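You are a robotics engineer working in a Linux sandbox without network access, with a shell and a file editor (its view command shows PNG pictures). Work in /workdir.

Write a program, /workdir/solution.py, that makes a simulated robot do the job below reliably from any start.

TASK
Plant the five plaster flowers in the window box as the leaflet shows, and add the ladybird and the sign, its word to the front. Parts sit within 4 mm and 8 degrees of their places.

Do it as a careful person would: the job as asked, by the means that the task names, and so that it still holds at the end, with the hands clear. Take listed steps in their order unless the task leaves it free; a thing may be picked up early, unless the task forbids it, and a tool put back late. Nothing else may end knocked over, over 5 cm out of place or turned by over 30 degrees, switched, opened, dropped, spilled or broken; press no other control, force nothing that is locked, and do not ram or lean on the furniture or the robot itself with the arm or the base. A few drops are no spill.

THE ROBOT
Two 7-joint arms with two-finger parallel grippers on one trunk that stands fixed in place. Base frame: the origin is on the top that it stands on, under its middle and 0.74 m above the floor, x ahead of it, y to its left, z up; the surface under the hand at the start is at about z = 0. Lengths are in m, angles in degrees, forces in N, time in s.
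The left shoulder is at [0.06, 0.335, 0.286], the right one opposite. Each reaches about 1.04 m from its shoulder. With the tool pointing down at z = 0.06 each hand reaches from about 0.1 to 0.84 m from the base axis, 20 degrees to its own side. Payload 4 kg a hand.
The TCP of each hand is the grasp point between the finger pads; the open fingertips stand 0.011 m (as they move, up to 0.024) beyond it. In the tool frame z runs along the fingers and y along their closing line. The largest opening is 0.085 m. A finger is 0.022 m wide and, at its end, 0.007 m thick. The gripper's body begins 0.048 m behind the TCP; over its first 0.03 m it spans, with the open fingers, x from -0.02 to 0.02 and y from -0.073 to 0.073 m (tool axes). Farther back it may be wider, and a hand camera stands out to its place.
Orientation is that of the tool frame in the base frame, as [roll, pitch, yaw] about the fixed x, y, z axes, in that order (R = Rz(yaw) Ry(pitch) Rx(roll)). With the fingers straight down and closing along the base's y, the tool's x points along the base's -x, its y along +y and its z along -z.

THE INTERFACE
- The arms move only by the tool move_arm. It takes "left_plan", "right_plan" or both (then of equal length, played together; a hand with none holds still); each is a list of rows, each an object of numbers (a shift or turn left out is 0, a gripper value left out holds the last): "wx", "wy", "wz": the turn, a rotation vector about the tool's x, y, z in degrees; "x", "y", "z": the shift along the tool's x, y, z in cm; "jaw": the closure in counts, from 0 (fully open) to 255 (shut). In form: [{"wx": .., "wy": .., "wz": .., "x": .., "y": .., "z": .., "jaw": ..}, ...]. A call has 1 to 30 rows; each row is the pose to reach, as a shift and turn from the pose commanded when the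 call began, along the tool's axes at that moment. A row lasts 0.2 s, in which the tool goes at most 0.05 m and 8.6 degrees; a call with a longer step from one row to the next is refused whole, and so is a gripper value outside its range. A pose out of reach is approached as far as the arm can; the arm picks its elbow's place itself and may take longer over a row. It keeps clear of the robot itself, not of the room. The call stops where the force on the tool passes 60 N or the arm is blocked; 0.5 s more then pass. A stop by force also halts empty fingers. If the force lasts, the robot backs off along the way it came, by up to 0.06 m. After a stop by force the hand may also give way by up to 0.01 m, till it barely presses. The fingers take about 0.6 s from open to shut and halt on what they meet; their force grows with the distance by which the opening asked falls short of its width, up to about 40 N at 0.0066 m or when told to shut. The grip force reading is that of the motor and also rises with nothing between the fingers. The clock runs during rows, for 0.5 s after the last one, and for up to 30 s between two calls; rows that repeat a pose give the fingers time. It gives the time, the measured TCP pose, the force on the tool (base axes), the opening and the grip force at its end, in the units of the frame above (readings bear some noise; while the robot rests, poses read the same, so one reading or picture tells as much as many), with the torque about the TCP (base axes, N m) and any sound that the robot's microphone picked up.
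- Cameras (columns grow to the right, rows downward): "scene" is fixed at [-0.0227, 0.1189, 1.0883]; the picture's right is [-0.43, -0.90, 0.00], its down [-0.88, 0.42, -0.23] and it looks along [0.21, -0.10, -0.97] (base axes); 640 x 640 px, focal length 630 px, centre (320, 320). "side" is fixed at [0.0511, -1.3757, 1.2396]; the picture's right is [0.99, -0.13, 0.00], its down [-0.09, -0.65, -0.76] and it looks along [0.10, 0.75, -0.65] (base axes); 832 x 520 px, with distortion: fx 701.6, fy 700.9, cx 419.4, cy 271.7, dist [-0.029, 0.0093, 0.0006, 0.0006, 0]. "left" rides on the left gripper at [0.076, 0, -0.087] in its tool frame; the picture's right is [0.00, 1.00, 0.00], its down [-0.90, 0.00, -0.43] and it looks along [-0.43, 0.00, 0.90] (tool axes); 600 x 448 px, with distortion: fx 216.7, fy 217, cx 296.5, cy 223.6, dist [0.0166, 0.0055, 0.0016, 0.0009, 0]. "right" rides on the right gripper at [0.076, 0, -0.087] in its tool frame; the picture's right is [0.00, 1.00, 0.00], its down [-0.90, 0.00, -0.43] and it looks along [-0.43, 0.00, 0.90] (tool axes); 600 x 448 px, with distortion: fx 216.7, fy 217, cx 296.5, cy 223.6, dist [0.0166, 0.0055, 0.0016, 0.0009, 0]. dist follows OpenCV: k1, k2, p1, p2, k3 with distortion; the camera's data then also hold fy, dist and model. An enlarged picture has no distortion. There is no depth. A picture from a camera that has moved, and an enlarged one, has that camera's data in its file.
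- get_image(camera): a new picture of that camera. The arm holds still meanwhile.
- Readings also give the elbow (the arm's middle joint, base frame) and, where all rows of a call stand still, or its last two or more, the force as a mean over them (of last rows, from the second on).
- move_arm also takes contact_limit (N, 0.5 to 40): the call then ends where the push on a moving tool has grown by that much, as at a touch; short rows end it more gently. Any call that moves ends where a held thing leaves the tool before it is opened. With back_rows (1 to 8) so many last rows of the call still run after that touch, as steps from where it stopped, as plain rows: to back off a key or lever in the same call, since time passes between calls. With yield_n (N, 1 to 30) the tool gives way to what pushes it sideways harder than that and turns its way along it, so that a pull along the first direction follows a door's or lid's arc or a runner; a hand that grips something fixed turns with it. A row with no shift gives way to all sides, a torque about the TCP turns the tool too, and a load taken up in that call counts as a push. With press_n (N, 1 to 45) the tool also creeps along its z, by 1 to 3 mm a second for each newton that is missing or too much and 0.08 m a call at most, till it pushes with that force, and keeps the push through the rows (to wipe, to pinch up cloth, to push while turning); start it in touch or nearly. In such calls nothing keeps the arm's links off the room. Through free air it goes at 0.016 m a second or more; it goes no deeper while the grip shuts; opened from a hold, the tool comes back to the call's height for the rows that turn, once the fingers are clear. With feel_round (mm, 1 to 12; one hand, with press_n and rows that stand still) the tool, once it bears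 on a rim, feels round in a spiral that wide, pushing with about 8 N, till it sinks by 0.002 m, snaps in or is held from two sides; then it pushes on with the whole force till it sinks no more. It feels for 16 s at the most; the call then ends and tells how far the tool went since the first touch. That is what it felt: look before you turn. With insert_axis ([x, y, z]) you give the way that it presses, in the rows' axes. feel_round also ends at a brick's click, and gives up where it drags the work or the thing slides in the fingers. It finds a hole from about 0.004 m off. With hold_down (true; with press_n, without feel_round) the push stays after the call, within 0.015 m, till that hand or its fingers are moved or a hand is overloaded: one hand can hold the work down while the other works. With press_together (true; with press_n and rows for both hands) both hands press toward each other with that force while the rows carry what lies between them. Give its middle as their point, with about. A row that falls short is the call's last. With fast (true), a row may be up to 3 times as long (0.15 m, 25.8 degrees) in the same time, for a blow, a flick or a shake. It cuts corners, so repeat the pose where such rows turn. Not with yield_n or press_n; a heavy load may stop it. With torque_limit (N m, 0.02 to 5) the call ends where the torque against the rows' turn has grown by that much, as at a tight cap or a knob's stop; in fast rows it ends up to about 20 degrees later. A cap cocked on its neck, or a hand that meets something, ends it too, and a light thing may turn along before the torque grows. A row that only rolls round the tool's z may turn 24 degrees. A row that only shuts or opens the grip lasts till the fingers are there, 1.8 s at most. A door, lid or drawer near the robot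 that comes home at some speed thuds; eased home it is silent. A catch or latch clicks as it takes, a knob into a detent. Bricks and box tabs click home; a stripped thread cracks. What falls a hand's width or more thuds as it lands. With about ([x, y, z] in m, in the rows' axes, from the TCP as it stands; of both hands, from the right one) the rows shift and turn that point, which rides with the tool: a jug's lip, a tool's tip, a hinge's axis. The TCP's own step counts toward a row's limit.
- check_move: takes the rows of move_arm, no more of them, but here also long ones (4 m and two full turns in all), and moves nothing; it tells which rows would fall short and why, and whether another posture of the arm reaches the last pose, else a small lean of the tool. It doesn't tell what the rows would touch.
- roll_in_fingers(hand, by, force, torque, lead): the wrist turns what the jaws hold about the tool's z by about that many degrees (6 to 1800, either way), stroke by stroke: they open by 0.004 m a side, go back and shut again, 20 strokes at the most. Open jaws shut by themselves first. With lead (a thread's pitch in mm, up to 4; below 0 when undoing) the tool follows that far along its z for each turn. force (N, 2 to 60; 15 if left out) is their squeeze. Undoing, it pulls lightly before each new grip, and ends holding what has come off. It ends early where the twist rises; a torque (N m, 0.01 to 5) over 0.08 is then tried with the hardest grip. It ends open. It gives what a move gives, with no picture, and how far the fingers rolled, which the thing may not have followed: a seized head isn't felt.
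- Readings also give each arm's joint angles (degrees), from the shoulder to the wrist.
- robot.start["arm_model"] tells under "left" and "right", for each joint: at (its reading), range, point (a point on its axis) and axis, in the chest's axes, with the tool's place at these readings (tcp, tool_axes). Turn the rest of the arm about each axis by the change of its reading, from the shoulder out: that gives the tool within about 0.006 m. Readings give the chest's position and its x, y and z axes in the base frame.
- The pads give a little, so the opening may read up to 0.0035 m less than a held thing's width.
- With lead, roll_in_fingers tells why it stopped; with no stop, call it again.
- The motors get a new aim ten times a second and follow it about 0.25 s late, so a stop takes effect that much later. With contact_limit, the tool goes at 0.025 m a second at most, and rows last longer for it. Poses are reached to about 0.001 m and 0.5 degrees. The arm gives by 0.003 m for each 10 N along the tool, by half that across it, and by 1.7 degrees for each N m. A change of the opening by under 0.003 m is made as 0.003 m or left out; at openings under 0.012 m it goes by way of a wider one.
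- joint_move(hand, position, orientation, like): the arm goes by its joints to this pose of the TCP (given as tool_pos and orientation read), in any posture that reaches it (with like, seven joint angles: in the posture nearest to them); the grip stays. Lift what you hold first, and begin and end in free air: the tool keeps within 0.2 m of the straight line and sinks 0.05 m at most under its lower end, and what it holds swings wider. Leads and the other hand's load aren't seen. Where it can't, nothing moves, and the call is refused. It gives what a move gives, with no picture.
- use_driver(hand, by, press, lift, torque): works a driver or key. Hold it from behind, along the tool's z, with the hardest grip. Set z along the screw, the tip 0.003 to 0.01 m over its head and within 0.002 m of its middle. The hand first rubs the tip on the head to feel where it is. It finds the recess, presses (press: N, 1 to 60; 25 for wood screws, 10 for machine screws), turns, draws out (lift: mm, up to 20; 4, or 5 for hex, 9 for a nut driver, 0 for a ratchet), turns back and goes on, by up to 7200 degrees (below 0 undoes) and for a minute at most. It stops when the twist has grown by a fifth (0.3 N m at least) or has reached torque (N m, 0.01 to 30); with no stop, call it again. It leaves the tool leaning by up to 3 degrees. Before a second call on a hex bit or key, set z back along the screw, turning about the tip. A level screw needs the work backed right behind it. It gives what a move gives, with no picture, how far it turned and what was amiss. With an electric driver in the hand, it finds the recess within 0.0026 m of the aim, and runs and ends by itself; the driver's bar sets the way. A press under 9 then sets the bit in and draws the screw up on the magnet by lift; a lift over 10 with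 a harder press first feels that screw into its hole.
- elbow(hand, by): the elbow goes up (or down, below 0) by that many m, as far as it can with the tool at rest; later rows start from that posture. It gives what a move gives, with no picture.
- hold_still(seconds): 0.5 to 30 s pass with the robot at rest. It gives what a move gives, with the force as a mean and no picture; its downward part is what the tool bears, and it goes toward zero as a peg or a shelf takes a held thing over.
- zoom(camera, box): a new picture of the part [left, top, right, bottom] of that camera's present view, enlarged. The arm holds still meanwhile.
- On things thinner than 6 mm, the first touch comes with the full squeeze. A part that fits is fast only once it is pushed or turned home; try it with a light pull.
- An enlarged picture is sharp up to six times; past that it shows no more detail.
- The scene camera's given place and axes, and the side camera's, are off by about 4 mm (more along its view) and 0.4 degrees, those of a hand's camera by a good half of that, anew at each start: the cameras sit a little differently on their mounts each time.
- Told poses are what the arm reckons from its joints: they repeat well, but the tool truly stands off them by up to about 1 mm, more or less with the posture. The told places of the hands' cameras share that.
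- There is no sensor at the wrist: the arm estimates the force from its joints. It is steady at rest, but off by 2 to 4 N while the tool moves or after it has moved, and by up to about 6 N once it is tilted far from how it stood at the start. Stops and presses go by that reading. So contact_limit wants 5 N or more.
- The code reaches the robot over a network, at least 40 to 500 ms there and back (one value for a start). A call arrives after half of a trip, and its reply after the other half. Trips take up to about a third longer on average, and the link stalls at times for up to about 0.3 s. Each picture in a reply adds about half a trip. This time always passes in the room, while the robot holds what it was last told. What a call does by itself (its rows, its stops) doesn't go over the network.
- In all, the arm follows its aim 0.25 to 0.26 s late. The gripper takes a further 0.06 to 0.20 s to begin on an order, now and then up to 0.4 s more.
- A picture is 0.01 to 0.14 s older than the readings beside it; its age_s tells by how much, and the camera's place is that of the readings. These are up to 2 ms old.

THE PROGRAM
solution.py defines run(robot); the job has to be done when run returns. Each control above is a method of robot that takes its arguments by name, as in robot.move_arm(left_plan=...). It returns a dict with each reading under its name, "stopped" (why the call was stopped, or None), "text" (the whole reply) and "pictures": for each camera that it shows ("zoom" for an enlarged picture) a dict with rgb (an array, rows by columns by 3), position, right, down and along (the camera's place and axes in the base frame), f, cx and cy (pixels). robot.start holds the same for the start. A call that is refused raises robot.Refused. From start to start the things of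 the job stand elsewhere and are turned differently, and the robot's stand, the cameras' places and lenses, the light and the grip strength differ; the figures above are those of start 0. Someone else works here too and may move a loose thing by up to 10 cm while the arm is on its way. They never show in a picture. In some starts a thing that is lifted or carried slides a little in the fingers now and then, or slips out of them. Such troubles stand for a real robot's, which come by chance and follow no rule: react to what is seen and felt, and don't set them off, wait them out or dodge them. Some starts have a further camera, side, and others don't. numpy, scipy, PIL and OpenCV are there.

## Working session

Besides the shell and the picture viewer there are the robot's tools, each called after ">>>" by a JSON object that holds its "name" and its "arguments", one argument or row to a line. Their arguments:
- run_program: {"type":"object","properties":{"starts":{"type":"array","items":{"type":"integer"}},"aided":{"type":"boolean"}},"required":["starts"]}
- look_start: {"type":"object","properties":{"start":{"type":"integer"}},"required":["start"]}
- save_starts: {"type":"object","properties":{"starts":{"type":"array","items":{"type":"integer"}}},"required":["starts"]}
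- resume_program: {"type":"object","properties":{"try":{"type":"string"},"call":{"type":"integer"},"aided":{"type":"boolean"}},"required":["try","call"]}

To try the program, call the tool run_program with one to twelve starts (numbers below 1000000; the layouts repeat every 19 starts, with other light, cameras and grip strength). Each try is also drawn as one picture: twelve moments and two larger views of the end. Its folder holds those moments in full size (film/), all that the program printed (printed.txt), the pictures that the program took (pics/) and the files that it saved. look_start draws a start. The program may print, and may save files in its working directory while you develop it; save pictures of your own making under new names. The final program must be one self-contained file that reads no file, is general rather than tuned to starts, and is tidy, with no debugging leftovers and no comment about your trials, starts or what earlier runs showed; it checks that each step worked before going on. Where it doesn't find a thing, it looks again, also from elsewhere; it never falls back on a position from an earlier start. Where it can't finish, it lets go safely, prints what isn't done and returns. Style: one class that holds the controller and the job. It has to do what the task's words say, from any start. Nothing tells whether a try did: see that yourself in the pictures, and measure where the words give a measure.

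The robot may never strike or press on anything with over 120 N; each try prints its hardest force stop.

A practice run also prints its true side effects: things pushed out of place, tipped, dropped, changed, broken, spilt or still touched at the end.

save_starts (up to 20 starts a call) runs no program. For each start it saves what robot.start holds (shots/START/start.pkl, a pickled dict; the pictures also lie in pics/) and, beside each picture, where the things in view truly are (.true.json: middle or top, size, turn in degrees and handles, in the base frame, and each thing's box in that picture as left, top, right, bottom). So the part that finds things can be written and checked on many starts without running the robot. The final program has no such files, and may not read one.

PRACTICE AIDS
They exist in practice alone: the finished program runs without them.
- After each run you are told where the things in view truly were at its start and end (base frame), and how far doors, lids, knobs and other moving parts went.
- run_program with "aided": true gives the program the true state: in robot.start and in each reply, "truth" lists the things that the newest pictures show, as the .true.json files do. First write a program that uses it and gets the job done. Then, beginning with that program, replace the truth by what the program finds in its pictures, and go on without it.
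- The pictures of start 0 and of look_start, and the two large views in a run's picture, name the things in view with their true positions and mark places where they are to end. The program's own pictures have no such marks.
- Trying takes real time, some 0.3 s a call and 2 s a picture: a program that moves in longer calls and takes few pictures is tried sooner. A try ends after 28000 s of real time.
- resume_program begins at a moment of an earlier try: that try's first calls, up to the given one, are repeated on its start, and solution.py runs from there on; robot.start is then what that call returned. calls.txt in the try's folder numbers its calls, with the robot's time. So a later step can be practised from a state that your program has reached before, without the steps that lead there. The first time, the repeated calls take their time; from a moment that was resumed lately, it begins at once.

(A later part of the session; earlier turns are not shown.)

```bash
cd /workdir && cat src/d_arm.py src/z_dev.py; cat lg.sh
```

```text
# ---------------------------------------------------------------- the arms

def other(hand):
    return HANDS[hand == 'left']


def arm_model(start, hand):
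    model = SimpleNamespace(**{name: np.array(values, float) for name, values in start['arm_model'][hand].items()})
    model.axis /= norm(model.axis, axis=1, keepdims=True)
    model.chest, model.tool = frame(*start['chest position']), frame(*model.tcp)
    model.tool[:3, :3] = Rotation.from_matrix(model.tool_axes.T).as_matrix()
    return model


def chain(model, angles):
    """For rows of joint angles: the frames of the tool, and the points and axes of the joints."""
    pose, points, axes = np.tile(model.chest, (len(angles), 1, 1)), [], []
    for point, axis, turn in zip(model.point, model.axis, (angles - model.at).T):
        points.append(pose[:, :3, :3] @ point + pose[:, :3, 3])
        axes.append(pose[:, :3, :3] @ axis)
        step = np.tile(np.eye(4), (len(angles), 1, 1))
        step[:, :3, :3] = Rotation.from_rotvec(turn[:, None] * axis, degrees=True).as_matrix()
        step[:, :3, 3] = point - step[:, :3, :3] @ point
        pose = pose @ step
    return pose @ model.tool, np.stack(points, 1), np.stack(axes, 1)


def follow(model, angles, goals, swivel=True):
    """Joint angles that bring the tool to the goals by the shortest way, and what each posture costs (inf if it won't do)."""
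    angles, going = np.array(angles, float), np.arange(len(goals))
    for _ in range(25):
        tools, points, axes = chain(model, angles[going])
        miss = np.c_[goals[going, :3, 3] - tools[:, :3, 3],
                     Rotation.from_matrix(goals[going, :3, :3] @ tools[:, :3, :3].transpose(0, 2, 1)).as_rotvec()]
        slopes = np.concatenate([np.cross(axes, tools[:, None, :3, 3] - points), axes], 2)
        slopes[:, 2] *= swivel
        step = (slopes @ np.linalg.solve(slopes.transpose(0, 2, 1) @ slopes + 1e-4 * np.eye(6), miss[..., None]))[..., 0]
        angles[going] += step / np.maximum(1, abs(step).max(1, keepdims=True) / 0.25) / DEG
        going = going[norm(miss, axis=1) > 0.001]
        if not len(going):
            break
    margin = np.minimum(angles - model.range[:, 0] - [0, 0, 130, 15, 50, 0, 0], model.range[:, 1] - angles - [0, 0, 130, 0, 50, 0, 0])
    cost = np.where(margin.min(1) < 2.5, np.inf, (np.clip(1 - margin / 14, 0, 1) ** 2).sum(1) * 2)
    cost[going] = np.inf
    return angles, cost


def upright_posture(model, goals):
    """Joint angles with the elbow straight up for each goal, and their costs."""
    wrist = goals[:, :3, 3] - 0.31 * goals[:, :3, 2] - model.point[0]
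    bearing, yaw = np.arctan2(wrist[:, 1], wrist[:, 0]) / DEG, np.arctan2(goals[:, 1, 0], goals[:, 0, 0]) / DEG
    angles = np.tile([0.0, 25, 0, 100, 0, 55, 0], (len(goals), 1))
    angles[:, [0, 6]] = np.sign(model.axis[0, 2]) * np.c_[bearing, wrap(yaw - bearing)]
    return follow(model, wrap(follow(model, angles, goals, False)[0]), goals, False)


def drawn_in(model, angles, radius):
    """The pose and the posture with the same turn of shoulder and wrist, the tool pointing down that far from the arm's base."""
    posture = np.array([[angles[0], 0, 0, 100, 0, 80, angles[6]]])
    tool = chain(model, posture)[0][0]
    way = (tool[:3, 3] - model.point[0])[:2]
    pose = frame(*model.point[0, :2] + radius * way / norm(way), 0.33, heading(tool), roll=180)
    return pose, follow(model, posture, pose[None], False)[0][0]


def balls(start, end, radius, count=8):
    """A rod as a row of balls (x, y, z, radius)."""
    return np.c_[np.linspace(start, end, count), np.full(count, radius)]


def arm_balls(model, angles):
    """Upper arm, forearm and hand, with some room to spare."""
    tools, points, _ = chain(model, np.array([angles], float))
    shoulder, elbow, wrist = points[0, [1, 3, 5]]
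    return np.vstack([balls(shoulder, elbow, 0.07), balls(elbow, wrist, 0.065),
                      balls(wrist, carry(tools[0], [0, 0, -0.04]), 0.065), balls(*carry(tools[0], [[0, 0, -0.08], [0.05, 0, -0.11]]), 0.085, 2)])


def fingertip(width):
    """How far the fingertips stand beyond the TCP at an opening."""
    return np.sqrt(0.05715 ** 2 - (width / 2 - 0.0049) ** 2) - 0.0325


def hand_boxes(width, load=None):
    """The half of the hand on its +y side as boxes (middle, half size): the finger first, the load last."""
    side, tip = width / 2 / MM, fingertip(width) / MM
    bounds = MM * np.array([
        [-11, side, tip - 38, 11, side + 12, tip], [-14, side, tip - 46, 14, side + 24, tip - 28],
        [-20, side, tip - 62, 20, side + 34, tip - 42], [-20, 14, -95, 20, 70, tip - 58], [-20, 0, -100, 20, 40, -47],
        [-55, 0, -122, 20, 18, -78], [20, 0, -116, 97, 20, -78], [-38, 0, -140, 38, 38, -95],
        [35, 0, -170, 78, 45, -135], [-47, 0, -360, 47, 47, -140]])
    if load is not None:
        bounds = np.vstack([bounds, np.r_[load.min(0) * [1, 0, 1], load[:, 0].max(), abs(load[:, 1]).max(), load[:, 2].max()]])
    return np.c_[bounds[:, 3:] + bounds[:, :3], bounds[:, 3:] - bounds[:, :3]] / 2


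HAND = hand_boxes(0.085)


def farthest(tool, boxes, way):
    """How far the hand stands out in a direction of the base frame."""
    local = way @ tool[:3, :3]
    local[1] = abs(local[1])
    return way @ tool[:3, 3] + (boxes[:, :3] @ local + boxes[:, 3:] @ abs(local)).max()


def clearance(tool, boxes, things):
    """The least distance from the hand to things given as balls, 20 mm at the most."""
    local = (things[:, :3] - tool[:3, 3]) @ tool[:3, :3]
    local[:, 1] = abs(local[:, 1])
    close = (np.maximum(local - (boxes[:, :3] + boxes[:, 3:]).max(0), (boxes[:, :3] - boxes[:, 3:]).min(0) - local).max(1)
             < things[:, 3] + 0.02)
    beyond = abs(local[close, None] - boxes[:, :3]) - boxes[:, 3:]
    return (norm(np.maximum(beyond, 0), axis=2) + np.minimum(beyond.max(2), 0) - things[close, 3:]).min(initial=0.02)


def at_cruise(tool, boxes):
    """The tool, raised so that hand and load pass over the flowers."""
    return raised(tool, max(0, CRUISE + farthest(tool, boxes, -UP)))


def make_grip(kind, pose, width, cost=0.0):
    """A way to hold a part: pose is the tool's frame in the part's."""
    return SimpleNamespace(pose=pose, width=width, cost=cost,
                           boxes=hand_boxes(width + SPARE, carry(inv(pose), kind.shape.skin)))


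def grips(kind):
    """All grips in which the pads meet a part at opposite places, with the tool leaning by up to 45 degrees."""
    band = kind.shape.skin[kind.shape.skin[:, 2] > kind.pivot - kind.reach]
    found = []
    for turn in np.arange(0, 360 / kind.fold, 18 if kind is STAR else 15):
        x, y, _ = carry(frame(yaw=-turn), band).T
        x, y = x[abs(x) < 0.0115], y[abs(x) < 0.0115]
        width, (first, second) = np.ptp(y), (x[y > y.max() - 0.5 * MM], x[y < y.min() + 0.5 * MM])
        skew = max(first.min(), second.min()) - min(first.max(), second.max())
        if skew > 0.03 * width or kind is SIGN and turn % 180 != 90:
            continue
        wobble = max(0, 1 - max(np.ptp(first), np.ptp(second)) / 0.012) * (width / 0.04) ** 2
        for lean in (0, -15, 15, -30, 30, -45, 45):
            reach = min(kind.reach, (kind.pivot - 2.5 * MM - 0.011 * abs(np.sin(lean * DEG))) / np.cos(lean * DEG))
            pose = (frame(z=kind.pivot, yaw=turn) @ frame(y=(y.max() + y.min()) / 2, roll=180)
                    @ frame(pitch=lean) @ frame(z=reach - fingertip(width)))
            cost = (lean / 30) ** 2 + abs(lean) / 60 + wobble + 0.3 * (skew > 0) + 3 * (reach < 0) + (kind is LEAF and turn % 90 > 0)
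            found.append(make_grip(kind, pose, width, cost))
    return found


def make_route(hand, grip, place, depth, host):
    """The tool's way to a part at a place: from high down to near, along the fingers to entry, and straight down to low."""
    way = place[:3, 2] if place[2, 2] > 0.99 else UP
    low = place @ grip.pose
    entry = frame(*way * (depth + ENTRY)) @ low
    near = entry @ frame(z=-0.06)
    return SimpleNamespace(hand=hand, grip=grip, place=place, depth=depth, host=host, way=way, low=low, entry=entry, near=near,
                           high=at_cruise(near, grip.boxes), postures=[], cost=0.0, crowding=None)


def early_release(route):
    """How far short of its end a route has to stop, so that the stem between the fingers keeps off the palm."""
    if route.host:
        stem = np.pad(carry(route.host.pose, route.host.kind.shape.skin), ((0, 0), (0, 1)))
        for height in np.arange(0, route.depth, 0.002):
            if clearance(raised(route.low, height), route.grip.boxes[3:len(HAND)], stem) > 0.003:
                return height
    return 0.0


def turns(kind):
    """The turns at which to try a part's outline."""
    return [0] if kind.fold == 24 else [-6, 0, 6] if kind is SIGN else np.arange(0, 360 / kind.fold, 10)


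def alike(kind, pose):
    """All poses in which a part looks as it does in this one."""
    return [pose @ frame(yaw=turn) for turn in np.arange(kind.fold) * 360 / kind.fold]


import os, pickle, time, builtins, traceback
np.set_printoptions(precision=2, suppress=True, linewidth=200)
cv2.setNumThreads(1)
_log = open('log.txt', 'w', buffering=1)
_now = dict(n=0, t=0, view=None, box=None)
def log(*a): builtins.print(f"{_now['n']:4d} {_now['t']:6.1f}", *a, file=_log)
def print(*a):
    log('**', *a); builtins.print(f"{_now['n']} {_now['t']:.0f}s", *a)
def _mm(g): return '(' + ' '.join(f'{v:.1f}' for v in g[:3] * 1e3) + ' | ' + ' '.join(f'{v:.1f}' for v in g[3:] / DEG) + ')'
def _pose(p): return 'None' if p is None else f'[{p[0,3]*1e3:.1f} {p[1,3]*1e3:.1f} {p[2,3]*1e3:.1f} y{heading(p):.1f} lean{np.degrees(np.arccos(np.clip(abs(p[2,2]),0,1))):.1f}]'
def _pack(reply):
    r = dict(reply); r['pictures'] = {k: {**p, 'rgb': cv2.imencode('.png', np.ascontiguousarray(p['rgb']), [cv2.IMWRITE_PNG_COMPRESSION, 1])[1]} for k, p in (reply.get('pictures') or {}).items()}
    return r
class _Rec:
    def __init__(s, robot):
        s.r, s.start, s.Refused = robot, robot.start, robot.Refused
        s.f = None
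        if s.f: pickle.dump(('start', {}, _pack(robot.start)), s.f)
    def __getattr__(s, name):
        def call(**k):
            try: r = getattr(s.r, name)(**k)
            except s.Refused as e:
                log('REFUSED', name, e)
                if s.f: pickle.dump((name, k, str(e)), s.f)
                raise
            if s.f: pickle.dump((name, k, _pack(r)), s.f); s.f.flush()
            _now['n'] += 1; _now['t'] = r.get('time', _now['t'])
            h = k.get('hand') or ('left' if 'left_plan' in k else 'right' if 'right_plan' in k else None)
            if h:
                extra = [l.replace('the force on the tool changed by as much as was asked; the commanded pose now lies on the row\'s line, as far along as the tool got', 'TOUCH') for l in r['text'].split('\n') if l and not l.startswith(('left', 'right', 'chest', 'time'))]
                what = 'jm' if name == 'joint_move' else 'jaw' if 'jaw' in k[h + '_plan'][0] else 'feel' if 'contact_limit' in k else 'ROUND' if 'feel_round' in k else 'mv'
                log('   ', what, h[0], np.array(r[h + '_tool_pos']) * 1e3, r[h + '_orientation'], 'q', np.int32(np.round(r[h + '_joint angles'])), 'F', r[h + '_wrist_force'], f"w {r[h + '_width']*1e3:.1f}", r[h + '_grasp_force'], *extra)
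            return r
        return call
_fits = []
_fit = fit
def fit(view, shape, colours, pose, spread, reach, about=None):
    out = _fit(view, shape, colours, pose, spread, reach, about); _fits.append((view, shape, colours, *out)); return out
def _show(tag):
    os.makedirs('ov', exist_ok=True)
    for view in {id(f[0]): f[0] for f in _fits}.values():
        im = view.rgb[..., ::-1].copy(); best = {}
        for f in _fits:
            if f[0] is view and f[4] >= best.get(id(f[1]), (0,) * 5)[4] - .03: best[id(f[1])] = f
        for k, (_, shape, colours, pose, share) in enumerate(best.values()):
            for col in colours:
                for p in border(view, shape, inv(view.pose) @ pose, col)[0][::2]:
                    cv2.circle(im, tuple(np.int32(p * 16)), 12, (255, 0, 255) if col not in ('pink', 'purple', 'red') else (0, 255, 255), -1, cv2.LINE_AA, 4)
            cv2.putText(im, f'{colours[0]} {share:.2f}', (4, 34 + 16 * k), 0, .5, (0, 255, 255), 1)
        cv2.putText(im, f"{_now['n']} {tag}", (4, 16), 0, .5, (0, 255, 255), 1)
        cv2.imwrite(f"ov/{_now['n']:04d}_{tag}.jpg", im)
def _wrap(name, after, show=None):
    f = getattr(WindowBox, name)
    def g(self, *a, **k):
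        if show and name != 'measure_place': _fits.clear()
        pre = SimpleNamespace(grip=self.grip, planter=self.planter.pose, poses={id(p): p.pose for p in self.parts}, fits=len(_fits))
        try: out = f(self, *a, **k)
        except RuntimeError:
            if show: _show(show + '_fail')
            raise
        after(self, out, pre, *a, **k)
        if show and name != 'measure_load': _show(show)
        return out
    setattr(WindowBox, name, g)
def _sh(pre): return [round(float(f[4]), 2) for f in _fits[pre.fits:]][-8:]
_lt = lettering
def lettering(view, pose):
    o = _lt(view, pose); log('letters', f'{o[0]:.3f}', o[1]); return o
_wrap('measure', lambda s, o, pre, part, hand: log('measure', part.kind.name, o, _pose(part.pose), _mm(gap(pre.poses[id(part)], part.pose)), _sh(pre)), 'measure')
_wrap('measure_load', lambda s, o, pre, view: log('load', _mm(gap(inv(pre.grip.pose), inv(s.grip.pose))), 'tool axes', _mm(gap(pre.grip.pose, s.grip.pose)), _sh(pre)), 'hover')
_ml = WindowBox.measure_load
def _measure_load(self, view):
    kind, tool = self.held.kind, self.tools[self.hand]
    log('loose', kind.name)
    pickle.dump(dict(kind=kind.name, told=view.told, pose=view.pose, focal=view.focal, centre=view.centre, tool=tool, grip=self.grip.pose, gains=self.gains[self.hand]), open(f"hover{_now['n']}.pkl", 'wb'))
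    return _ml(self, view)
WindowBox.measure_load = _measure_load
_wrap('measure_place', lambda s, o, pre, view, step: log('place', _pose(o), 'planter', _pose(s.planter.pose), 'rel', None if o is None else _mm(gap(pre.planter @ step.place, o)), _sh(pre)), 'hover')
_wrap('planter_stands', lambda s, o, pre, hand: log('stands', o, _sh(pre)), 'stands')
_wrap('lower', lambda s, o, pre, route: log('LOWER', o, 'off', _mm(gap(route.place, s.tools[route.hand] @ inv(route.grip.pose))), 'early', early_release(route)))
_wrap('spot', lambda s, o, pre, thing, views: log('spot', thing.name, o, _pose(thing.pose)))
_wrap('calibrate', lambda s, o, pre, hand: log('calibrated', hand, len(o), _mm(gap(np.eye(4), s.mounts[hand])), _pose(s.planter.pose)))
_wrap('scan', lambda s, o, pre, camera: log('scan', camera, [p.kind.name + _pose(p.pose) for p in s.parts if p.pose is not None and pre.poses[id(p)] is None], 'missing', [p.kind.name for p in s.missing()]), 'scan')
_wrap('cheapest', lambda s, o, pre, plans: log('plan', f'{o[0]:.2f}', o[1] and (o[1].hand, _pose(o[1].low), f'w {o[1].grip.width*1e3:.0f} tight {o[1].crowding:.2f}')))
_co = WindowBox.carry_out
def _carry_out(self, step):
    log('=====', step.kind.name, f'x {step.place[0,3]*1e3:.0f} cpu {time.process_time():.0f}'); _co(self, step)
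    if step.part: log('done', step.kind.name, _mm(gap(self.planter.pose @ step.place, step.part.pose)))
WindowBox.carry_out = _carry_out
def run(robot):
    box = _now['box'] = WindowBox(_Rec(robot)); log('walls', box.walls)
    try: box.run()
    except Exception:
        log(traceback.format_exc()); raise
    log(f'cpu {time.process_time():.0f}')
#!/bin/bash
# usage: lg.sh run [pattern]
f=$(ls -d /workdir/runs/$1*)/log.txt
if [ -z "$2" ]; then grep -E "=====|LOWER|\*\*|done|REFUSED|ROUND|Error|cpu" $f | sed 's/ q \[[^]]*\]//; s/  */ /g' | cut -c1-${W:-200}
else grep -E "$2" $f | sed 's/ q \[[^]]*\]//; s/  */ /g' | cut -c1-${W:-200}; fi
```

```bash
cd /workdir && sed -n 262,422p src/e_job.py
```

```text
            for route in routes:
                cost += self.crowding(route) if cost < least else 0
            if cost < least:
                least, best = cost, routes[0]
        return least, best

    def goal(self, step):
        """Where a step's part belongs now."""
        return step.host.part.pose @ inv(step.host.place) @ step.place if step.host else self.planter.pose @ step.place

    def spares(self, step):
        """The parts that a step can use: the one that is at its place already, or else those that are not in the planter."""
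        parts = [part for part in self.parts if part.kind is step.kind and part.pose is not None]
        return ([part for part in parts if part.on is self.planter and close(self.goal(step), part.pose, 0.02, 360)]
                or [part for part in parts if part.on is not self.planter])

    def choose(self, step):
        """The part for a step and the route to pick it up by, such that it can be planted, or else put aside first."""
        choices, parts, plans = grips(step.kind), self.spares(step), []
        host = step.host and step.host.part
        for hand in HANDS:
            ends = self.routes(hand, choices, alike(step.kind, self.goal(step)), step.depth, parts[0] if len(parts) == 1 else None, host)
            for part in parts:
                planted = part.on is self.planter
                depth = step.depth if planted else 0.03 if part.on else 0.005
                for pick in self.routes(hand, choices, alike(step.kind, part.pose), depth, part, host if planted else None):
                    if not early_release(pick):
                        pick.part, extra = part, pick.grip.cost + 0.3 * (hand != self.hand)
                        plans += [(extra, [pick, end]) for end in ends if end.grip is pick.grip] + [(extra + part.detour, [pick])]
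        route = self.cheapest(plans)[1]
        if route is None:
            raise RuntimeError('it is out of reach')
        return route

    # ------------------------------------------------------------ looking

    def look(self, camera, points=None):
        """A new picture, enlarged round these points if there are any."""
        wide = self.views[camera]
        told = self.tools[camera] @ self.lenses[camera] if camera in HANDS else wide.told
        if points is None:
            picture = self.robot.get_image(camera=camera)['pictures'][camera]
        else:
            spots = pixels(wide, carry(inv(told @ self.mounts[camera]), points))
            half = np.clip(np.ptp(spots, axis=0) / 2 + 4, wide.size / 14, wide.size / 2 - 1)
            middle = np.clip((spots.min(0) + spots.max(0)) / 2, half, wide.size - half)
            picture = self.robot.zoom(camera=camera, box=[int(edge) for edge in np.r_[middle - half, middle + half]])['pictures']['zoom']
        view = make_view(picture, self.gains[camera], told if camera in HANDS else told_frame(picture), self.mounts[camera])
        if camera in HANDS:
            view.tool, view.screens = self.tools[camera], hand_boxes(self.state[camera + '_width'])[:5]
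            if self.held and camera == self.hand:
                view.screens = np.vstack([view.screens, self.grip.boxes[-1]])
        if points is None:
            self.views[camera] = view
        return view

    def tour(self):
        """Bring the cameras to ever new places, and name the one that is ready each time."""
        if not self.parked[self.hand]:
            yield from [self.hand, *self.fixed]
        for hand in (self.hand, other(self.hand)):
            self.park(hand)
        yield from self.fixed
        for hand, x, y, yaws in LOOKOUTS:
            for yaw in yaws:
                if self.visit(hand, x, y, yaw):
                    yield hand

    def riders(self, thing):
        return [part for part in self.parts if part.on is thing]

    def shift(self, thing, pose):
        """Take the planter or the rack to be at a new pose, with all that is on it."""
        change, thing.pose = pose @ inv(thing.pose), pose
        for part in self.riders(thing):
            part.pose = change @ part.pose

    def assembly(self, thing):
        """The planter or the rack with all that is on it, and the colours to know it by."""
        pieces = [piece for part in sorted(self.riders(thing), key=lambda part: part.pose[2, 3] * (part.kind.fold < 24))
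                  for piece in moved(part.kind.shown, inv(thing.pose) @ part.pose)]
        materials = [material for material, _ in [*thing.shape.pieces, *pieces]]
        return solid(*thing.shape.pieces, *pieces), [thing.colour] + [colour for colour in ('green', 'ring') if colour in materials][:1]

    def spot(self, thing, views):
        """Look for the planter or the rack all over these pictures. Tells whether it was found."""
        (shape, colours), least = self.assembly(thing), 0.7
        best = None
        for view in views:
            for middle, _ in patches(view, thing.colour, thing.shape.skin[:, 2].max(), 0.006, 0.07):
                pose, cover, share = recognise(view, shape, colours, frame(*middle[:2]), range(0, 360, 8), 0.07)
                score = (cover + share / 2) * in_sight(view, shape, pose) ** 0.25
                if score > least:
                    least, best = score, pose
            if least > 0.95:
                break
        if best is not None:
            self.shift(thing, best)
        return best is not None

    def find(self, thing):
        if not any(self.spot(thing, [self.look(camera)]) for camera in self.tour()):
            raise RuntimeError(f'the {thing.name} is nowhere to be seen')

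    def has_moved(self, thing):
        """Look for the planter or the rack anew, and tell whether it stands elsewhere now."""
        before = thing.pose
        self.find(thing)
        if close(before, thing.pose, 0.004, 2):
            self.shift(thing, before)
        return thing.pose is not before

    def planter_stands(self, hand):
        """Whether the planter is still where it was."""
        before = self.planter.pose
        pose, share = fit(self.look(hand), self.assembly(self.planter)[0], ['soil'], before, [0.003, 0.003, 0, 0, 0, 0.02], 3 * MM)
        if share < 0.3 and self.spot(self.planter, (self.look(camera) for camera in self.fixed)):
            return close(before, self.planter.pose, 0.008, 3)
        return True

    def calibrate(self, hand):
        """Fit a hand camera's mount and the planter's pose to pictures of the rings from all round. Returns the pictures."""
        for _ in range(3):
            base, start = self.models[hand].point[0], self.planter.pose
            way = carry(start, [0, 0.022, 0])[:2] - base[:2]
            x, y = base[:2] + way * np.clip(norm(way), 0.28, 0.6) / norm(way)
            yaws = np.arctan2(way[1], way[0]) / DEG + np.array([-135, -45, 45, 135])
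            yaws = yaws[::-1] if self.angles(hand)[6] * self.models[hand].axis[0, 2] > 0 else yaws
            views = [self.look(hand) for yaw in yaws if self.visit(hand, x, y, yaw)]
            if len(views) > 2:
                start = max((recognise(view, PLANTER, ['soil', 'ring'], start, [0], 0.02) for view in views), key=lambda found: found[2])[0]
                change, shares = refine(
                    [(view, PLANTER, 'ring') for view in views],
                    lambda values: [inv(view.told @ nudge(values[:6])) @ start @ nudge(values[6:]) for view in views],
                    [0.004] * 3 + [0.005] * 3 + [0.005, 0.005, 0, 0.001, 0.001, 0.02], 6 * MM)
                if sorted(shares)[-3] > 0.35:
                    self.mounts[hand] = nudge(change[:6])
                    self.shift(self.planter, start @ nudge(change[6:] * [1, 1, 0, 0, 0, 1]))
                    for view in views:
                        view.pose = view.told @ self.mounts[hand]
                    return views
            self.find(self.planter)
        raise RuntimeError(f'the {hand} camera does not make out the planter')

    def missing(self):
        return [part for part in self.parts if part.pose is None]

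    def lose(self, part):
        """Count a part as missing."""
        part.last = part.on and (part.on, inv(part.on.pose) @ part.pose)
        part.pose = part.on = None

    def scan(self, camera):
        """Take a closer look at the seat where a missing part was last, and at every patch of its colour that isn't a known thing."""
        view = self.look(camera)
        for part in self.missing():
            if part.last and in_sight(view, part.kind.shown, part.last[0].pose @ part.last[1]) > 0.95:
                part.on, part.pose = part.last[0], part.last[0].pose @ part.last[1]
                if not self.measure(part, camera):
                    self.lose(part)
        for colour in sorted({part.kind.colour for part in self.missing()}):
```

```bash
cd /workdir && cat src/c_vision.py
```

```text
# ---------------------------------------------------------------- pictures

# Each material is a stretch in the plane (share of red, share of blue), from light to shade.
COLOURS = {
    'table': (.305, .345, .270, .375), 'white': (.322, .342, .345, .315),
    'soil': (.362, .300, .390, .272), 'wood': (.395, .255, .440, .210),
    'clay': (.450, .240, .540, .165), 'red': (.550, .220, .730, .110),
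    'yellow': (.430, .160, .520, .070), 'ring': (.335, .272, .340, .240),
    'green': (.268, .268, .280, .190), 'pink': (.385, .338, .430, .312),
    'purple': (.335, .410, .300, .480), 'blue': (.210, .460, .130, .550),
    'steel': (.318, .352, .290, .392)}
TABLE_TINT = np.exp([-0.27, 0.0, 0.01])


def colour_tables():
    """For each material, how surely each of 256 x 256 chromaticities belongs to it."""
    grid = (np.indices((256, 256)).reshape(2, -1).T + 0.5) / 256
    far = {}
    for name, ends in COLOURS.items():
        start, way = np.array(ends[:2]), np.subtract(ends[2:], ends[:2])
        far[name] = norm(grid - start - np.clip((grid - start) @ way / (way @ way), 0, 1)[:, None] * way, axis=1)
    return {name: np.float32(0.5 + 0.5 * np.tanh((np.min([far[o] for o in far if o != name], 0) - far[name]) / 0.016))
            for name in far}


MEMBERSHIP = colour_tables()


def white_balance(rgb):
    """Channel gains that give the table top its usual tint."""
    hue, saturation, value = cv2.split(cv2.cvtColor(rgb, cv2.COLOR_RGB2HSV))
    table = (hue > 75) & (hue < 105) & (saturation > 30) & (value > 60)
    if table.mean() < 0.03:
        return np.ones(3)
    tint = np.median(rgb[table], axis=0)
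    return TABLE_TINT * tint[1] / tint


def told_frame(picture):
    told = frame(*picture['position'])
    told[:3, :3] = Rotation.from_matrix(np.array([picture['right'], picture['down'], picture['along']]).T).as_matrix()
    return told


def make_view(picture, gains, told, mount):
    """A picture as a pinhole view. mount is the camera's true frame in its told frame."""
    rgb = np.ascontiguousarray(picture['rgb'], np.uint8)
    focal, centre = picture['f'], np.array([picture['cx'], picture['cy']]) - 0.5
    if picture.get('dist') is not None:
        lens = np.array([[focal, 0, centre[0]], [0, picture.get('fy', focal), centre[1]], [0, 0, 1]])
        pinhole = np.array([[focal, 0, centre[0]], [0, focal, centre[1]], [0, 0, 1]])
        rgb = cv2.undistort(rgb, lens, np.array(picture['dist'], float), None, pinhole)
    light = cv2.GaussianBlur(np.float32(rgb * gains), (0, 0), 0.7) + 4
    share = np.uint16(255.99 * light / light.sum(2, keepdims=True))
    return SimpleNamespace(rgb=rgb, code=share[..., 0] * 256 + share[..., 2], focal=focal, centre=centre,
                           size=np.array(rgb.shape[1::-1]), told=told, pose=told @ mount, sure={},
                           tool=np.eye(4), screens=np.zeros((0, 6)))


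def likeness(view, colour):
    """How surely each pixel shows that material, from 0 to 1."""
    if colour not in view.sure:
        view.sure[colour] = MEMBERSHIP[colour][view.code]
        if colour in ('white', 'table'):
            view.sure[colour] *= np.clip((view.rgb[..., 1] - np.float32(40)) / 20, 0, 1)
    return view.sure[colour]


def pixels(view, local):
    """Where points given in the camera's own frame fall in the picture."""
    return local[..., :2] / np.maximum(local[..., 2:], 1e-3) * view.focal + view.centre


def project(view, points):
    return pixels(view, carry(inv(view.pose), points))


def sight(view, spots):
    """The directions, in the camera's frame, in which these pixels look."""
    flat = (np.asarray(spots, float) - view.centre) / view.focal
    return np.concatenate([flat, np.ones(flat.shape[:-1] + (1,))], -1)


def on_level(view, spots, height):
    ways = sight(view, spots) @ view.pose[:3, :3].T
    return view.pose[:3, 3] + ways * (height - view.pose[2, 3]) / ways[..., 2:]


def sample(image, spots, outside=0.0):
    spots = np.float32(spots)
    return cv2.remap(image, spots[..., 0], spots[..., 1], cv2.INTER_LINEAR, borderValue=outside)


def draw(view, shape, local, colour, corner, size, scale):
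    """The visible area of one material of a solid, in a window of the picture."""
    canvas = np.zeros((int(size[1] * scale), int(size[0] * scale)), np.uint8)
    from_above = inv(local)[2, 3] > shape.middle[2]
    for material, rings in shape.pieces if from_above else shape.pieces[::-1]:
        spots = np.int32(np.round(np.clip((pixels(view, carry(local, rings)) - corner) * scale, -2e4, 2e4) * 16))
        after, value = np.roll(spots, 1, axis=1), int(material == colour)
        for ring in spots:
            cv2.fillPoly(canvas, [ring], value, shift=4)
        for side in np.stack([spots[:-1], after[:-1], after[1:], spots[1:]], 2).reshape(-1, 4, 2):
            cv2.fillConvexPoly(canvas, side, value, shift=4)
    return canvas


def window(view, shape, local, margin):
    """The corner and size of the part of the picture that holds a solid."""
    spots = pixels(view, carry(local, shape.skin))
    low = np.clip(np.floor(spots.min(0) - margin), 0, view.size - 2).astype(int)
    return low, np.clip(np.ceil(spots.max(0) + margin), low + 2, view.size).astype(int) - low


def screened(view, points):
    """Which points, given in the camera's frame, lie behind the fingers or their load."""
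    eye, boxes = inv(view.tool) @ view.pose, np.vstack([view.screens, view.screens * [1, -1, 1, 1, 1, 1]])
    ways = (points @ eye[:3, :3].T)[:, None] + 1e-9
    sides = [(boxes[:, :3] + side * boxes[:, 3:] - eye[:3, 3]) / ways for side in (-1, 1)]
    return (np.minimum(*sides).max(2) < np.minimum(np.maximum(*sides).min(2), 1)).any(1)


def border(view, shape, local, colour):
    """Points on the predicted border of a material: pixels, outward normals, places on the solid."""
    corner, size = window(view, shape, local, 4)
    scale = float(np.clip(500 / size.max(), 1, 5))
    canvas = draw(view, shape, local, colour, corner, size, scale)
    spots, normals = [np.zeros((0, 2))], [np.zeros((0, 2))]
    for line in cv2.findContours(canvas, cv2.RETR_LIST, cv2.CHAIN_APPROX_NONE)[0]:
        if len(line) > 20:
            line = line[:, 0].astype(float)
            way = gaussian_filter1d(line, 3, axis=0, order=1, mode='wrap')[::4]
            spots.append(gaussian_filter1d(line, 1.5, axis=0, mode='wrap')[::4] / scale + corner)
            normals.append(way[:, ::-1] * [-1, 1] / (norm(way, axis=1, keepdims=True) + 1e-9))
    spots, normals = np.vstack(spots), np.vstack(normals)
    inside = ((spots > 4) & (spots < view.size - 5)).all(1)
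    spots, normals, skin = spots[inside], normals[inside], carry(local, shape.skin)
    points = sight(view, spots) * skin[cKDTree(pixels(view, skin)).query(spots)[1], 2:]
    shown = ~screened(view, points)
    return spots[shown], normals[shown], carry(inv(local), points[shown])


def find_edges(view, colour, spots, normals, reach):
    """How far along each normal the material really ends (pixels), and whether it ends there at all."""
    steps = np.arange(-2 * int(reach) - 10, 2 * int(reach) + 11) / 2
    lines = spots[:, None] + normals[:, None] * steps[:, None]
    sure = sample(likeness(view, colour), lines)
    slope = norm(gaussian_filter1d(sample(np.float32(view.rgb), lines), 1.5, axis=1, order=1), axis=2)[:, 5:-5]
    drop, steps = np.clip(sure[:, :-10] - sure[:, 10:], 0, 1), steps[5:-5]
    best = (slope * drop * np.exp(-(steps / (reach + 2)) ** 2)).argmax(1)
    weight = (slope * drop) ** 2 * (abs(steps - steps[best, None]) <= 2) + 1e-12
    rows = np.arange(len(spots))
    return weight @ steps / weight.sum(1), (drop[rows, best] > 0.3) & (slope[rows, best] > 1)


def refine(sights, places, spread, reach):
    """Fit numbers to the edges in pictures.

    sights lists (view, solid, material); places(numbers) gives each solid's frame in its camera;
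    spread tells how far each number may lie from zero, reach how far off the edges may be at first.
    Returns the numbers and, for each sight, the share of its border that was confirmed.
    A further number takes up how much thicker or thinner the light makes everything look.
    """
    spread = np.r_[spread, 0.15 * MM]
    scaled, noise = np.zeros(len(spread)), 0.25 * MM
    for reach in np.geomspace(reach, 0.7 * MM, 5):
        marks = []
        for (view, shape, colour), local in zip(sights, places((scaled * spread)[:-1])):
            spots, normals, anchors = border(view, shape, local, colour)
            grain = carry(local, anchors)[:, 2] / view.focal
            shift, found = np.zeros(0), np.zeros(0, bool)
            if len(spots):
                shift, found = find_edges(view, colour, spots, normals, max(reach / np.median(grain), 1))
            marks.append((view, anchors[found], normals[found], (spots + normals * shift[:, None])[found],
                          grain[found], len(spots)))

        def misses(values):
            return [((pixels(view, carry(local, anchors)) - edges) * normals).sum(1) * grain + values[-1] * spread[-1]
                    for (view, anchors, normals, edges, grain, _), local in zip(marks, places((values * spread)[:-1]))]

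        for _ in range(3):
            miss = np.concatenate(misses(scaled))
            slopes = np.array([np.concatenate(misses(scaled + step)) - miss for step in np.eye(len(spread)) * 1e-3]) / 1e-3
            weight = 1 / (1 + (miss / max(reach / 3, noise)) ** 2) ** 2 / noise ** 2
            weight *= min(1, 30 * len(sights) / max(len(miss), 1))
            scaled -= np.linalg.solve((slopes * weight) @ slopes.T + np.eye(len(spread)), (slopes * weight) @ miss + scaled)
    confirmed = [np.sum(abs(miss) < np.maximum(0.6 * MM, mark[4])) / max(mark[5], 1)
                 for miss, mark in zip(misses(scaled), marks)]
    return (scaled * spread)[:-1], confirmed


def fit(view, shape, colours, pose, spread, reach, about=None):
    """A solid's pose from its edges, and the confirmed share of them. spread is in the axes of about."""
    about = pose if about is None else about
    seen, rest = inv(view.pose) @ about, inv(about) @ pose
    change, shares = refine([(view, shape, colour) for colour in colours],
                            lambda values: [seen @ nudge(values) @ rest] * len(colours), spread, reach)
    return about @ nudge(change) @ rest, max(shares)


def in_sight(view, shape, pose):
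    """The share of a solid that lies within the picture."""
    spots = project(view, carry(pose, shape.skin))
    return ((spots > 2) & (spots < view.size - 3)).all(1).mean()


def overlap(view, shape, colours, pose, reach):
    """Slide a solid's outline over a picture by up to reach: how well it covers its colours at best, and its pose there."""
    local, middle = inv(view.pose) @ pose, carry(pose, shape.middle)
    distance = carry(local, shape.middle)[2]
    if distance < 0.03 or in_sight(view, shape, pose) < 0.3:
        return 0.0, pose
    size = window(view, shape, local, 2)[1]
    scale = min(2, 90 / size.max())
    halo, slack = int(0.2 * size.min() * scale) + 2, int(reach * view.focal / distance * scale)
    corner, size = window(view, shape, local, 2)
    corner, size, score = corner - halo / scale, size + 2 * halo / scale, 0
    for colour in colours:
        outline = draw(view, shape, local, colour, corner, size, scale)
        around = cv2.dilate(outline, cv2.getStructuringElement(cv2.MORPH_ELLIPSE, (2 * halo + 1,) * 2)) - outline
        area = cv2.warpAffine(likeness(view, colour), np.c_[np.eye(2) * scale, slack - corner * scale],
                              (outline.shape[1] + 2 * slack, outline.shape[0] + 2 * slack))
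        inside, outside = (cv2.matchTemplate(area, np.float32(mask), cv2.TM_CCORR) for mask in (outline, around))
        score = score + inside / (outline.sum() + outside + 1) / len(colours)
    _, best, _, spot = cv2.minMaxLoc(score)
    there = on_level(view, project(view, middle) + (np.array(spot) - slack) / scale, middle[2])
    return best, frame(*(there - middle)) @ pose


def recognise(view, shape, colours, pose, turns, reach):
    """Find a standing thing near a pose, turned by about one of turns: its pose, its overlap and the confirmed share of its edges."""
    def best_first(tries):
        return [pose for _, pose in sorted(tries, key=lambda found: -found[0])]

    span = np.ptp(shape.skin, axis=0).max()
    start = pose @ frame(*shape.middle * [1, 1, 0])
    tries = best_first(overlap(view, shape, colours, start @ frame(yaw=turn) @ inv(start) @ pose, reach) for turn in turns)
    results = []
    for pose in tries[:4]:
        pose = overlap(view, shape, colours, pose, span / 8)[1]
        pose, share = fit(view, shape, colours, pose, [.005, .005, 0, 0, 0, .15], 2 * MM + span / 50)
        results.append((pose, overlap(view, shape, colours, pose, 0)[0], share))
    return max(results, key=lambda result: result[1] + result[2] / 2)


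def in_fingers(view, kind, pose):
    """The pose of a held part that was last at this one, and the confirmed share of its edges.

    The simplest account that fits is taken: it sits as it did, it has slid along the fingers, or it has also swung between them.
    """
    looks = np.minimum(sum(likeness(view, colour) for colour in (kind.colour, *kind.tinges)), 1)
    view = SimpleNamespace(**{**vars(view), 'screens': view.screens[:-1], 'sure': {kind.colour: looks}})
    pads = view.tool @ frame(z=carry(inv(view.tool) @ pose, [0, 0, kind.pivot])[2])

    def fitted(start, along, swing):
        spread = [0.001 + swing / 25, 0.001, along, 0.005, 0.008 + swing, 0.06]
        return fit(view, kind.shape, [kind.colour], start, spread, 2.5 * MM, pads)

    best, share = fitted(pose, 0.0003, 0)
    slides = {slide: fitted(frame(*pads[:3, 2] * slide) @ pose, 0.004, 0) for slide in (0, -0.005, 0.005, 0.01)}
    slid = slides[max(slides, key=lambda slide: slides[slide][1] - 10 * abs(slide))]
    if slid[1] > share - 0.03 and not close(best, slid[0], 0.002, 90):
        best, share = slid
    if share < 0.55:
        swings = np.arange(-8, 9) * (2.5 if kind.fold == 24 else 5)
        tries = [overlap(view, kind.shape, [kind.colour], pads @ frame(pitch=swing) @ inv(pads) @ pose, 0.012) for swing in swings]
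        swung = max((fitted(start, 0.004, 0.1) for _, start in sorted(tries, key=lambda found: -found[0])[:3]), key=lambda found: found[1])
        if swung[1] > share + 0.15:
            best, share = swung
    return best, share


def patches(view, colour, height, least, most):
    """Patches of a colour whose area at that height lies within bounds: the middle of each, and how much table surrounds it."""
    count, labels, boxes, middles = cv2.connectedComponentsWithStats(np.uint8(likeness(view, colour) > 0.5))
    found = []
    for k in np.flatnonzero(boxes[1:, 4] > 20) + 1:
        middle, right, below = on_level(view, middles[k] + [[0, 0], [1, 0], [0, 1]], height)
        area = boxes[k, 4] * norm(np.cross(right - middle, below - middle))
        if least < area < most and carry(inv(view.pose), middle)[2] > 0 and norm(middle[:2] - [0.25, 0]) < 0.75:
            inner = cv2.dilate(np.uint8(labels == k), np.ones((7, 7)))
            found.append((middle, likeness(view, 'table')[cv2.dilate(inner, np.ones((7, 7))) > inner].mean()))
    return found


def lettering(view, pose):
    """The share of letters on that face of the sign which is turned to the camera, and whether it is taken for the front."""
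    front = carry(inv(pose), view.pose[:3, 3])[1] < 0
    x, z = np.meshgrid(np.arange(-22, 22, 0.3), np.arange(20, 34, 0.3))
    face = sample(np.float32(view.rgb[..., 1]), project(view, carry(pose, MM * np.stack([x, 0 * x + (-5 if front else 5), z], -1))))
    face = cv2.GaussianBlur(face, (0, 0), 1)
    return (face < 0.88 * cv2.morphologyEx(face, cv2.MORPH_CLOSE, np.ones((1, 13)))).mean(), front


def faces_away(view, pose):
    """Whether the sign's word is on the other face than this pose has it."""
    letters, front = lettering(view, pose)
    return (letters > 0.08) != front


GRID = np.stack(np.meshgrid(np.arange(-0.12, 0.84, 0.008), np.arange(-0.72, 0.76, 0.008),
                            np.arange(0, 0.27, 0.015), indexing='ij'), -1)


def seen_through(views):
    """Which points of GRID are known to be empty, because a camera sees the table through them."""
    empty = np.zeros(GRID.shape[:3], bool)
    for view in views:
        table = cv2.medianBlur(np.float32(likeness(view, 'table') > 0.7), 5)
        spots = np.clip(project(view, GRID), -9, 9999).reshape(len(GRID), -1, 2)
        empty |= sample(table, spots).reshape(empty.shape) > 0.9
    return empty


def table_ends(views):
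    """The x and the y at which the table top ends, at the walls behind and on the left."""
    top = cv2.morphologyEx(np.uint8(seen_through(views)[..., 0]), cv2.MORPH_OPEN, np.ones((5, 5)))
    return GRID[top.sum(1) > 25][-1, 0, 0, 0], GRID[0, top.sum(0) > 25][-1, 0, 1]


def other_things(views, known):
    """Points on whatever else may stand on the table. It is taken to be low in front and to lean back, like the leaflet."""
    filled = ~seen_through(views)
    ground = filled[..., 0] & (cKDTree(known[:, :2]).query(GRID[:, :, 0, :2])[0] > 0.016)
    ground = cv2.morphologyEx(np.uint8(ground), cv2.MORPH_OPEN, np.ones((3, 3))) > 0
    x = GRID[:, :, 0, 0]
    behind = x - np.maximum.accumulate(np.where(ground, x[0], x))
    filled &= ground[..., None] & (GRID[..., 2] < 0.05 + 2.5 * behind[..., None])
    return GRID[filled & ~binary_erosion(filled, border_value=1)]
```

```bash
cd /workdir && ls runs | tail -30; f=$(ls -d runs/025_start52*)/log.txt; awk '$1>=283 && $1<=312' $f | sed 's/  */ /g' | cut -c1-260
```

```text
020_start7
020_start8
020_start9
021_start10
022_start13
023_start15
024_start19
024_start20
024_start21
024_start22
024_start23
024_start25
024_start26
024_start29
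024_start30
024_start31
024_start32
024_start33
025_start38
025_start39
025_start41
025_start42
025_start43
025_start46
025_start47
025_start52
025_start53
025_start54
025_start55
025_start56
 283 581.4 jm r [ 256.1 -530.1 360.5] [180.0, -0.1, -0.3] q [-45 -4 1 101 0 84 46] F [-0.3, -0.5, 1.2] w 35.2 0.0
 284 584.7 jm l [ 72. 529.1 329.9] [179.9, 0.0, 72.0] q [-85 -15 1 115 0 80 14] F [0.2, 0.7, -1.4] w 35.2 0.1
 285 587.3 jm l [ 16.3 478.8 230.8] [179.8, 30.1, 149.4] q [-124 7 5 124 -11 78 -15] F [1.8, 1.8, 0.6] w 35.2 0.1
 286 589.5 mv l [ 16.3 477.5 91. ] [179.7, 30.1, 149.3] q [-126 27 4 135 -16 47 -6] F [2.4, 1.1, 0.0] w 35.2 0.2
 287 589.5 measure leaf pair True [50.1 460.2 -0.0 y164.4 lean0.0] (3.2 -2.5 -0.0 | 0.0 0.0 -0.0) [1.0, 1.0, 1.0, 0.33]
 288 590.8 jaw l [ 16.3 477.5 91.2] [179.7, 30.0, 149.3] q [-126 27 4 136 -16 47 -6] F [2.4, 1.0, 0.0] w 35.2 0.1
 289 594.5 feel l [ 39.8 466.2 29.1] [179.7, 30.0, 149.3] q [-127 39 -2 141 -22 29 -1] F [0.0, 2.3, 0.4] w 35.2 0.1
 290 595.7 jaw l [ 39.8 466.2 29.1] [179.7, 30.0, 149.3] q [-127 39 -2 141 -22 29 -1] F [0.1, 2.3, 0.5] w 20.7 18.5
 291 596.8 mv l [ 39.4 466.5 39.2] [179.7, 30.0, 149.3] q [-127 37 -1 141 -22 31 -2] F [0.6, -0.1, -0.5] w 20.7 18.8
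 292 598.0 mv l [ 13.8 480.6 91.7] [179.7, 30.0, 149.3] q [-126 28 4 135 -16 48 -6] F [2.2, 0.3, -2.0] w 20.7 18.7
 292 598.0 plan 0.20 ('left', '[327.1 21.3 97.7 y-68.5 lean29.9]', 'w 21 tight 0.00')
 293 601.5 mv l [ 13.7 481. 230.4] [179.9, 30.2, 149.5] q [-122 7 7 124 -11 78 -15] F [-0.4, 1.1, 0.0] w 20.7 17.6
 294 604.4 jm l [ 93.8 527.4 330.4] [179.8, 0.0, 81.8] q [-78 -15 2 115 0 80 -2] F [-0.5, 0.7, -2.7] w 20.7 17.5
 295 608.1 jm l [377.4 417.7 321.5] [-177.7, 14.6, 6.9] q [-13 14 -1 90 4 91 5] F [1.6, 0.4, -0.3] w 20.7 17.8
 296 611.6 jm l [358.6 18.5 238.6] [-179.4, 29.3, -63.8] q [ 50 41 -1 66 7 101 12] F [3.4, 0.3, 0.1] w 14.4 0.1 stopped (left hand): the held thing left the tool; the commanded pose is now the measured one
 297 612.6 jaw l [359.6 19.6 239.1] [-179.4, 29.2, -63.6] q [ 50 41 -1 66 7 101 12] F [1.9, 0.6, -0.3] w 9.2 0.1
 298 614.0 jaw l [359.6 19.6 239. ] [-179.4, 29.2, -63.6] q [ 50 41 -1 66 7 101 12] F [1.9, 0.6, -0.2] w 4.4 0.0
 298 614.0 ** leaf pair: it has left the fingers
 300 614.0 scan left ['leaf pair[408.4 41.5 0.0 y30.7 lean0.0]'] missing []
 300 614.0 plan inf None
 300 614.0 ** leaf pair: it is out of reach
 300 614.0 plan inf None
 300 614.0 ** leaf pair: it is out of reach
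 300 614.0 plan inf None
 300 614.0 ** leaf pair: it is out of reach
 300 614.0 plan inf None
 300 614.0 ** leaf pair: it is out of reach
 300 614.0 plan inf None
 300 614.0 ** leaf pair: it is out of reach
 300 614.0 plan inf None
 300 614.0 ** leaf pair: it is out of reach
 300 614.0 plan inf None
 300 614.0 ** leaf pair: it is out of reach
 300 614.0 ===== yellow daisy x -120 cpu 34
 300 614.0 plan 0.57 ('right', '[66.4 136.9 29.8 y-167.7 lean0.0]', 'w 38 tight 0.00')
 301 622.5 jm l [255.6 529.9 359.5] [179.9, -0.3, -0.1] q [-45 -4 1 101 0 83 46] F [1.9, 0.9, -0.3] w 4.4 0.0
 302 626.3 jm r [ 413.6 -187.9 300.9] [179.8, 0.1, 96.0] q [20 11 -2 96 0 73 74] F [0.4, -0.9, 1.5] w 35.2 0.0
 303 630.0 jm r [ 66.1 137.4 214.1] [179.8, 0.1, -167.6] q [ 87 26 -3 90 2 63 102] F [0.9, -1.4, 1.1] w 35.2 0.0
 304 632.1 mv r [ 66.3 136.4 99.6] [179.9, 0.0, -167.7] q [ 87 35 -3 99 2 45 101] F [0.0, -0.3, 1.9] w 35.2 0.0
 305 632.1 measure yellow daisy True [66.7 136.0 0.0 y12.3 lean0.0] (0.1 -0.9 0.0 | 0.0 0.0 0.0) [1.0, 1.0, 1.0, 1.0]
 306 633.5 jaw r [ 66.4 136.5 99.8] [179.9, 0.0, -167.7] q [ 87 35 -3 99 2 45 101] F [-0.2, -0.1, 1.8] w 52.2 0.1
 307 637.3 feel r [ 66.6 135.8 29.3] [179.9, 0.0, -167.7] q [ 87 43 -3 102 4 35 100] F [0.5, -1.1, 1.3] w 52.2 0.1
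 308 638.5 jaw r [ 66.6 135.8 29.5] [179.9, 0.0, -167.7] q [ 87 43 -3 102 4 35 100] F [0.5, -1.1, 1.4] w 38.5 18.7
 309 639.6 mv r [ 66.5 135.8 39.8] [179.9, 0.0, -167.7] q [ 87 42 -3 102 4 36 100] F [0.6, -0.3, 1.5] w 38.5 19.1
 310 640.8 mv r [ 66.3 136. 99.8] [179.9, 0.0, -167.7] q [ 87 35 -3 100 3 45 101] F [-0.4, -0.2, 1.5] w 38.5 18.6
 310 640.8 plan 0.08 ('right', '[309.9 273.7 122.5 y93.0 lean0.0]', 'w 38 tight 0.00')
 311 642.6 mv r [ 66.7 136. 215.3] [179.9, 0.0, -167.7] q [ 86 26 -4 90 2 64 102] F [1.2, -0.4, 1.4] w 38.5 18.2
 312 645.4 jm r [116.9 -76.9 329.8] [179.9, 0.0, 140.4] q [ 79 -7 2 108 0 78 63] F [0.5, -0.8, 1.2] w 38.5 18.2
```

```bash
cd /workdir && ls runs/025_start52 runs/025_start52/ov | head -80; cat runs/025_start52/printed.txt | tail -30
```

```text
runs/025_start52:
calls.txt
film
film.png
hover112.pkl
hover131.pkl
hover150.pkl
hover170.pkl
hover191.pkl
hover212.pkl
hover234.pkl
hover273.pkl
hover315.pkl
hover352.pkl
hover371.pkl
hover390.pkl
hover52.pkl
hover73.pkl
hover93.pkl
log.txt
ov
pics
printed.txt
solution.py

runs/025_start52/ov:
0034_scan.jpg
0037_scan.jpg
0040_scan.jpg
0043_measure.jpg
0052_hover.jpg
0055_stands.jpg
0059_measure.jpg
0064_measure.jpg
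0073_hover.jpg
0076_stands.jpg
0080_measure.jpg
0084_measure.jpg
0093_hover.jpg
0096_stands.jpg
0100_measure.jpg
0103_measure.jpg
0112_hover.jpg
0115_stands.jpg
0119_measure.jpg
0122_measure.jpg
0131_hover.jpg
0134_stands.jpg
0138_measure.jpg
0141_measure.jpg
0150_hover.jpg
0153_stands.jpg
0157_measure.jpg
0161_measure.jpg
0170_hover.jpg
0174_stands.jpg
0178_measure.jpg
0182_measure.jpg
0191_hover.jpg
0194_stands.jpg
0198_measure.jpg
0203_measure.jpg
0212_hover.jpg
0215_stands.jpg
0219_measure.jpg
0225_measure.jpg
0234_hover.jpg
0238_stands.jpg
0242_measure.jpg
0247_measure.jpg
0264_measure.jpg
0273_hover.jpg
0276_stands.jpg
0280_measure.jpg
0287_measure.jpg
0300_scan.jpg
0305_measure.jpg
0315_hover.jpg
0318_stands.jpg
0322_measure.jpg
298 614s leaf pair: it has left the fingers
300 614s leaf pair: it is out of reach
300 614s leaf pair: it is out of reach
300 614s leaf pair: it is out of reach
300 614s leaf pair: it is out of reach
300 614s leaf pair: it is out of reach
300 614s leaf pair: it is out of reach
300 614s leaf pair: it is out of reach
333 680s purple bud: the fingers did not get hold of it
337 687s purple bud: it is not where it was
399 806s Not in place: leaf pair, pink daisy
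```

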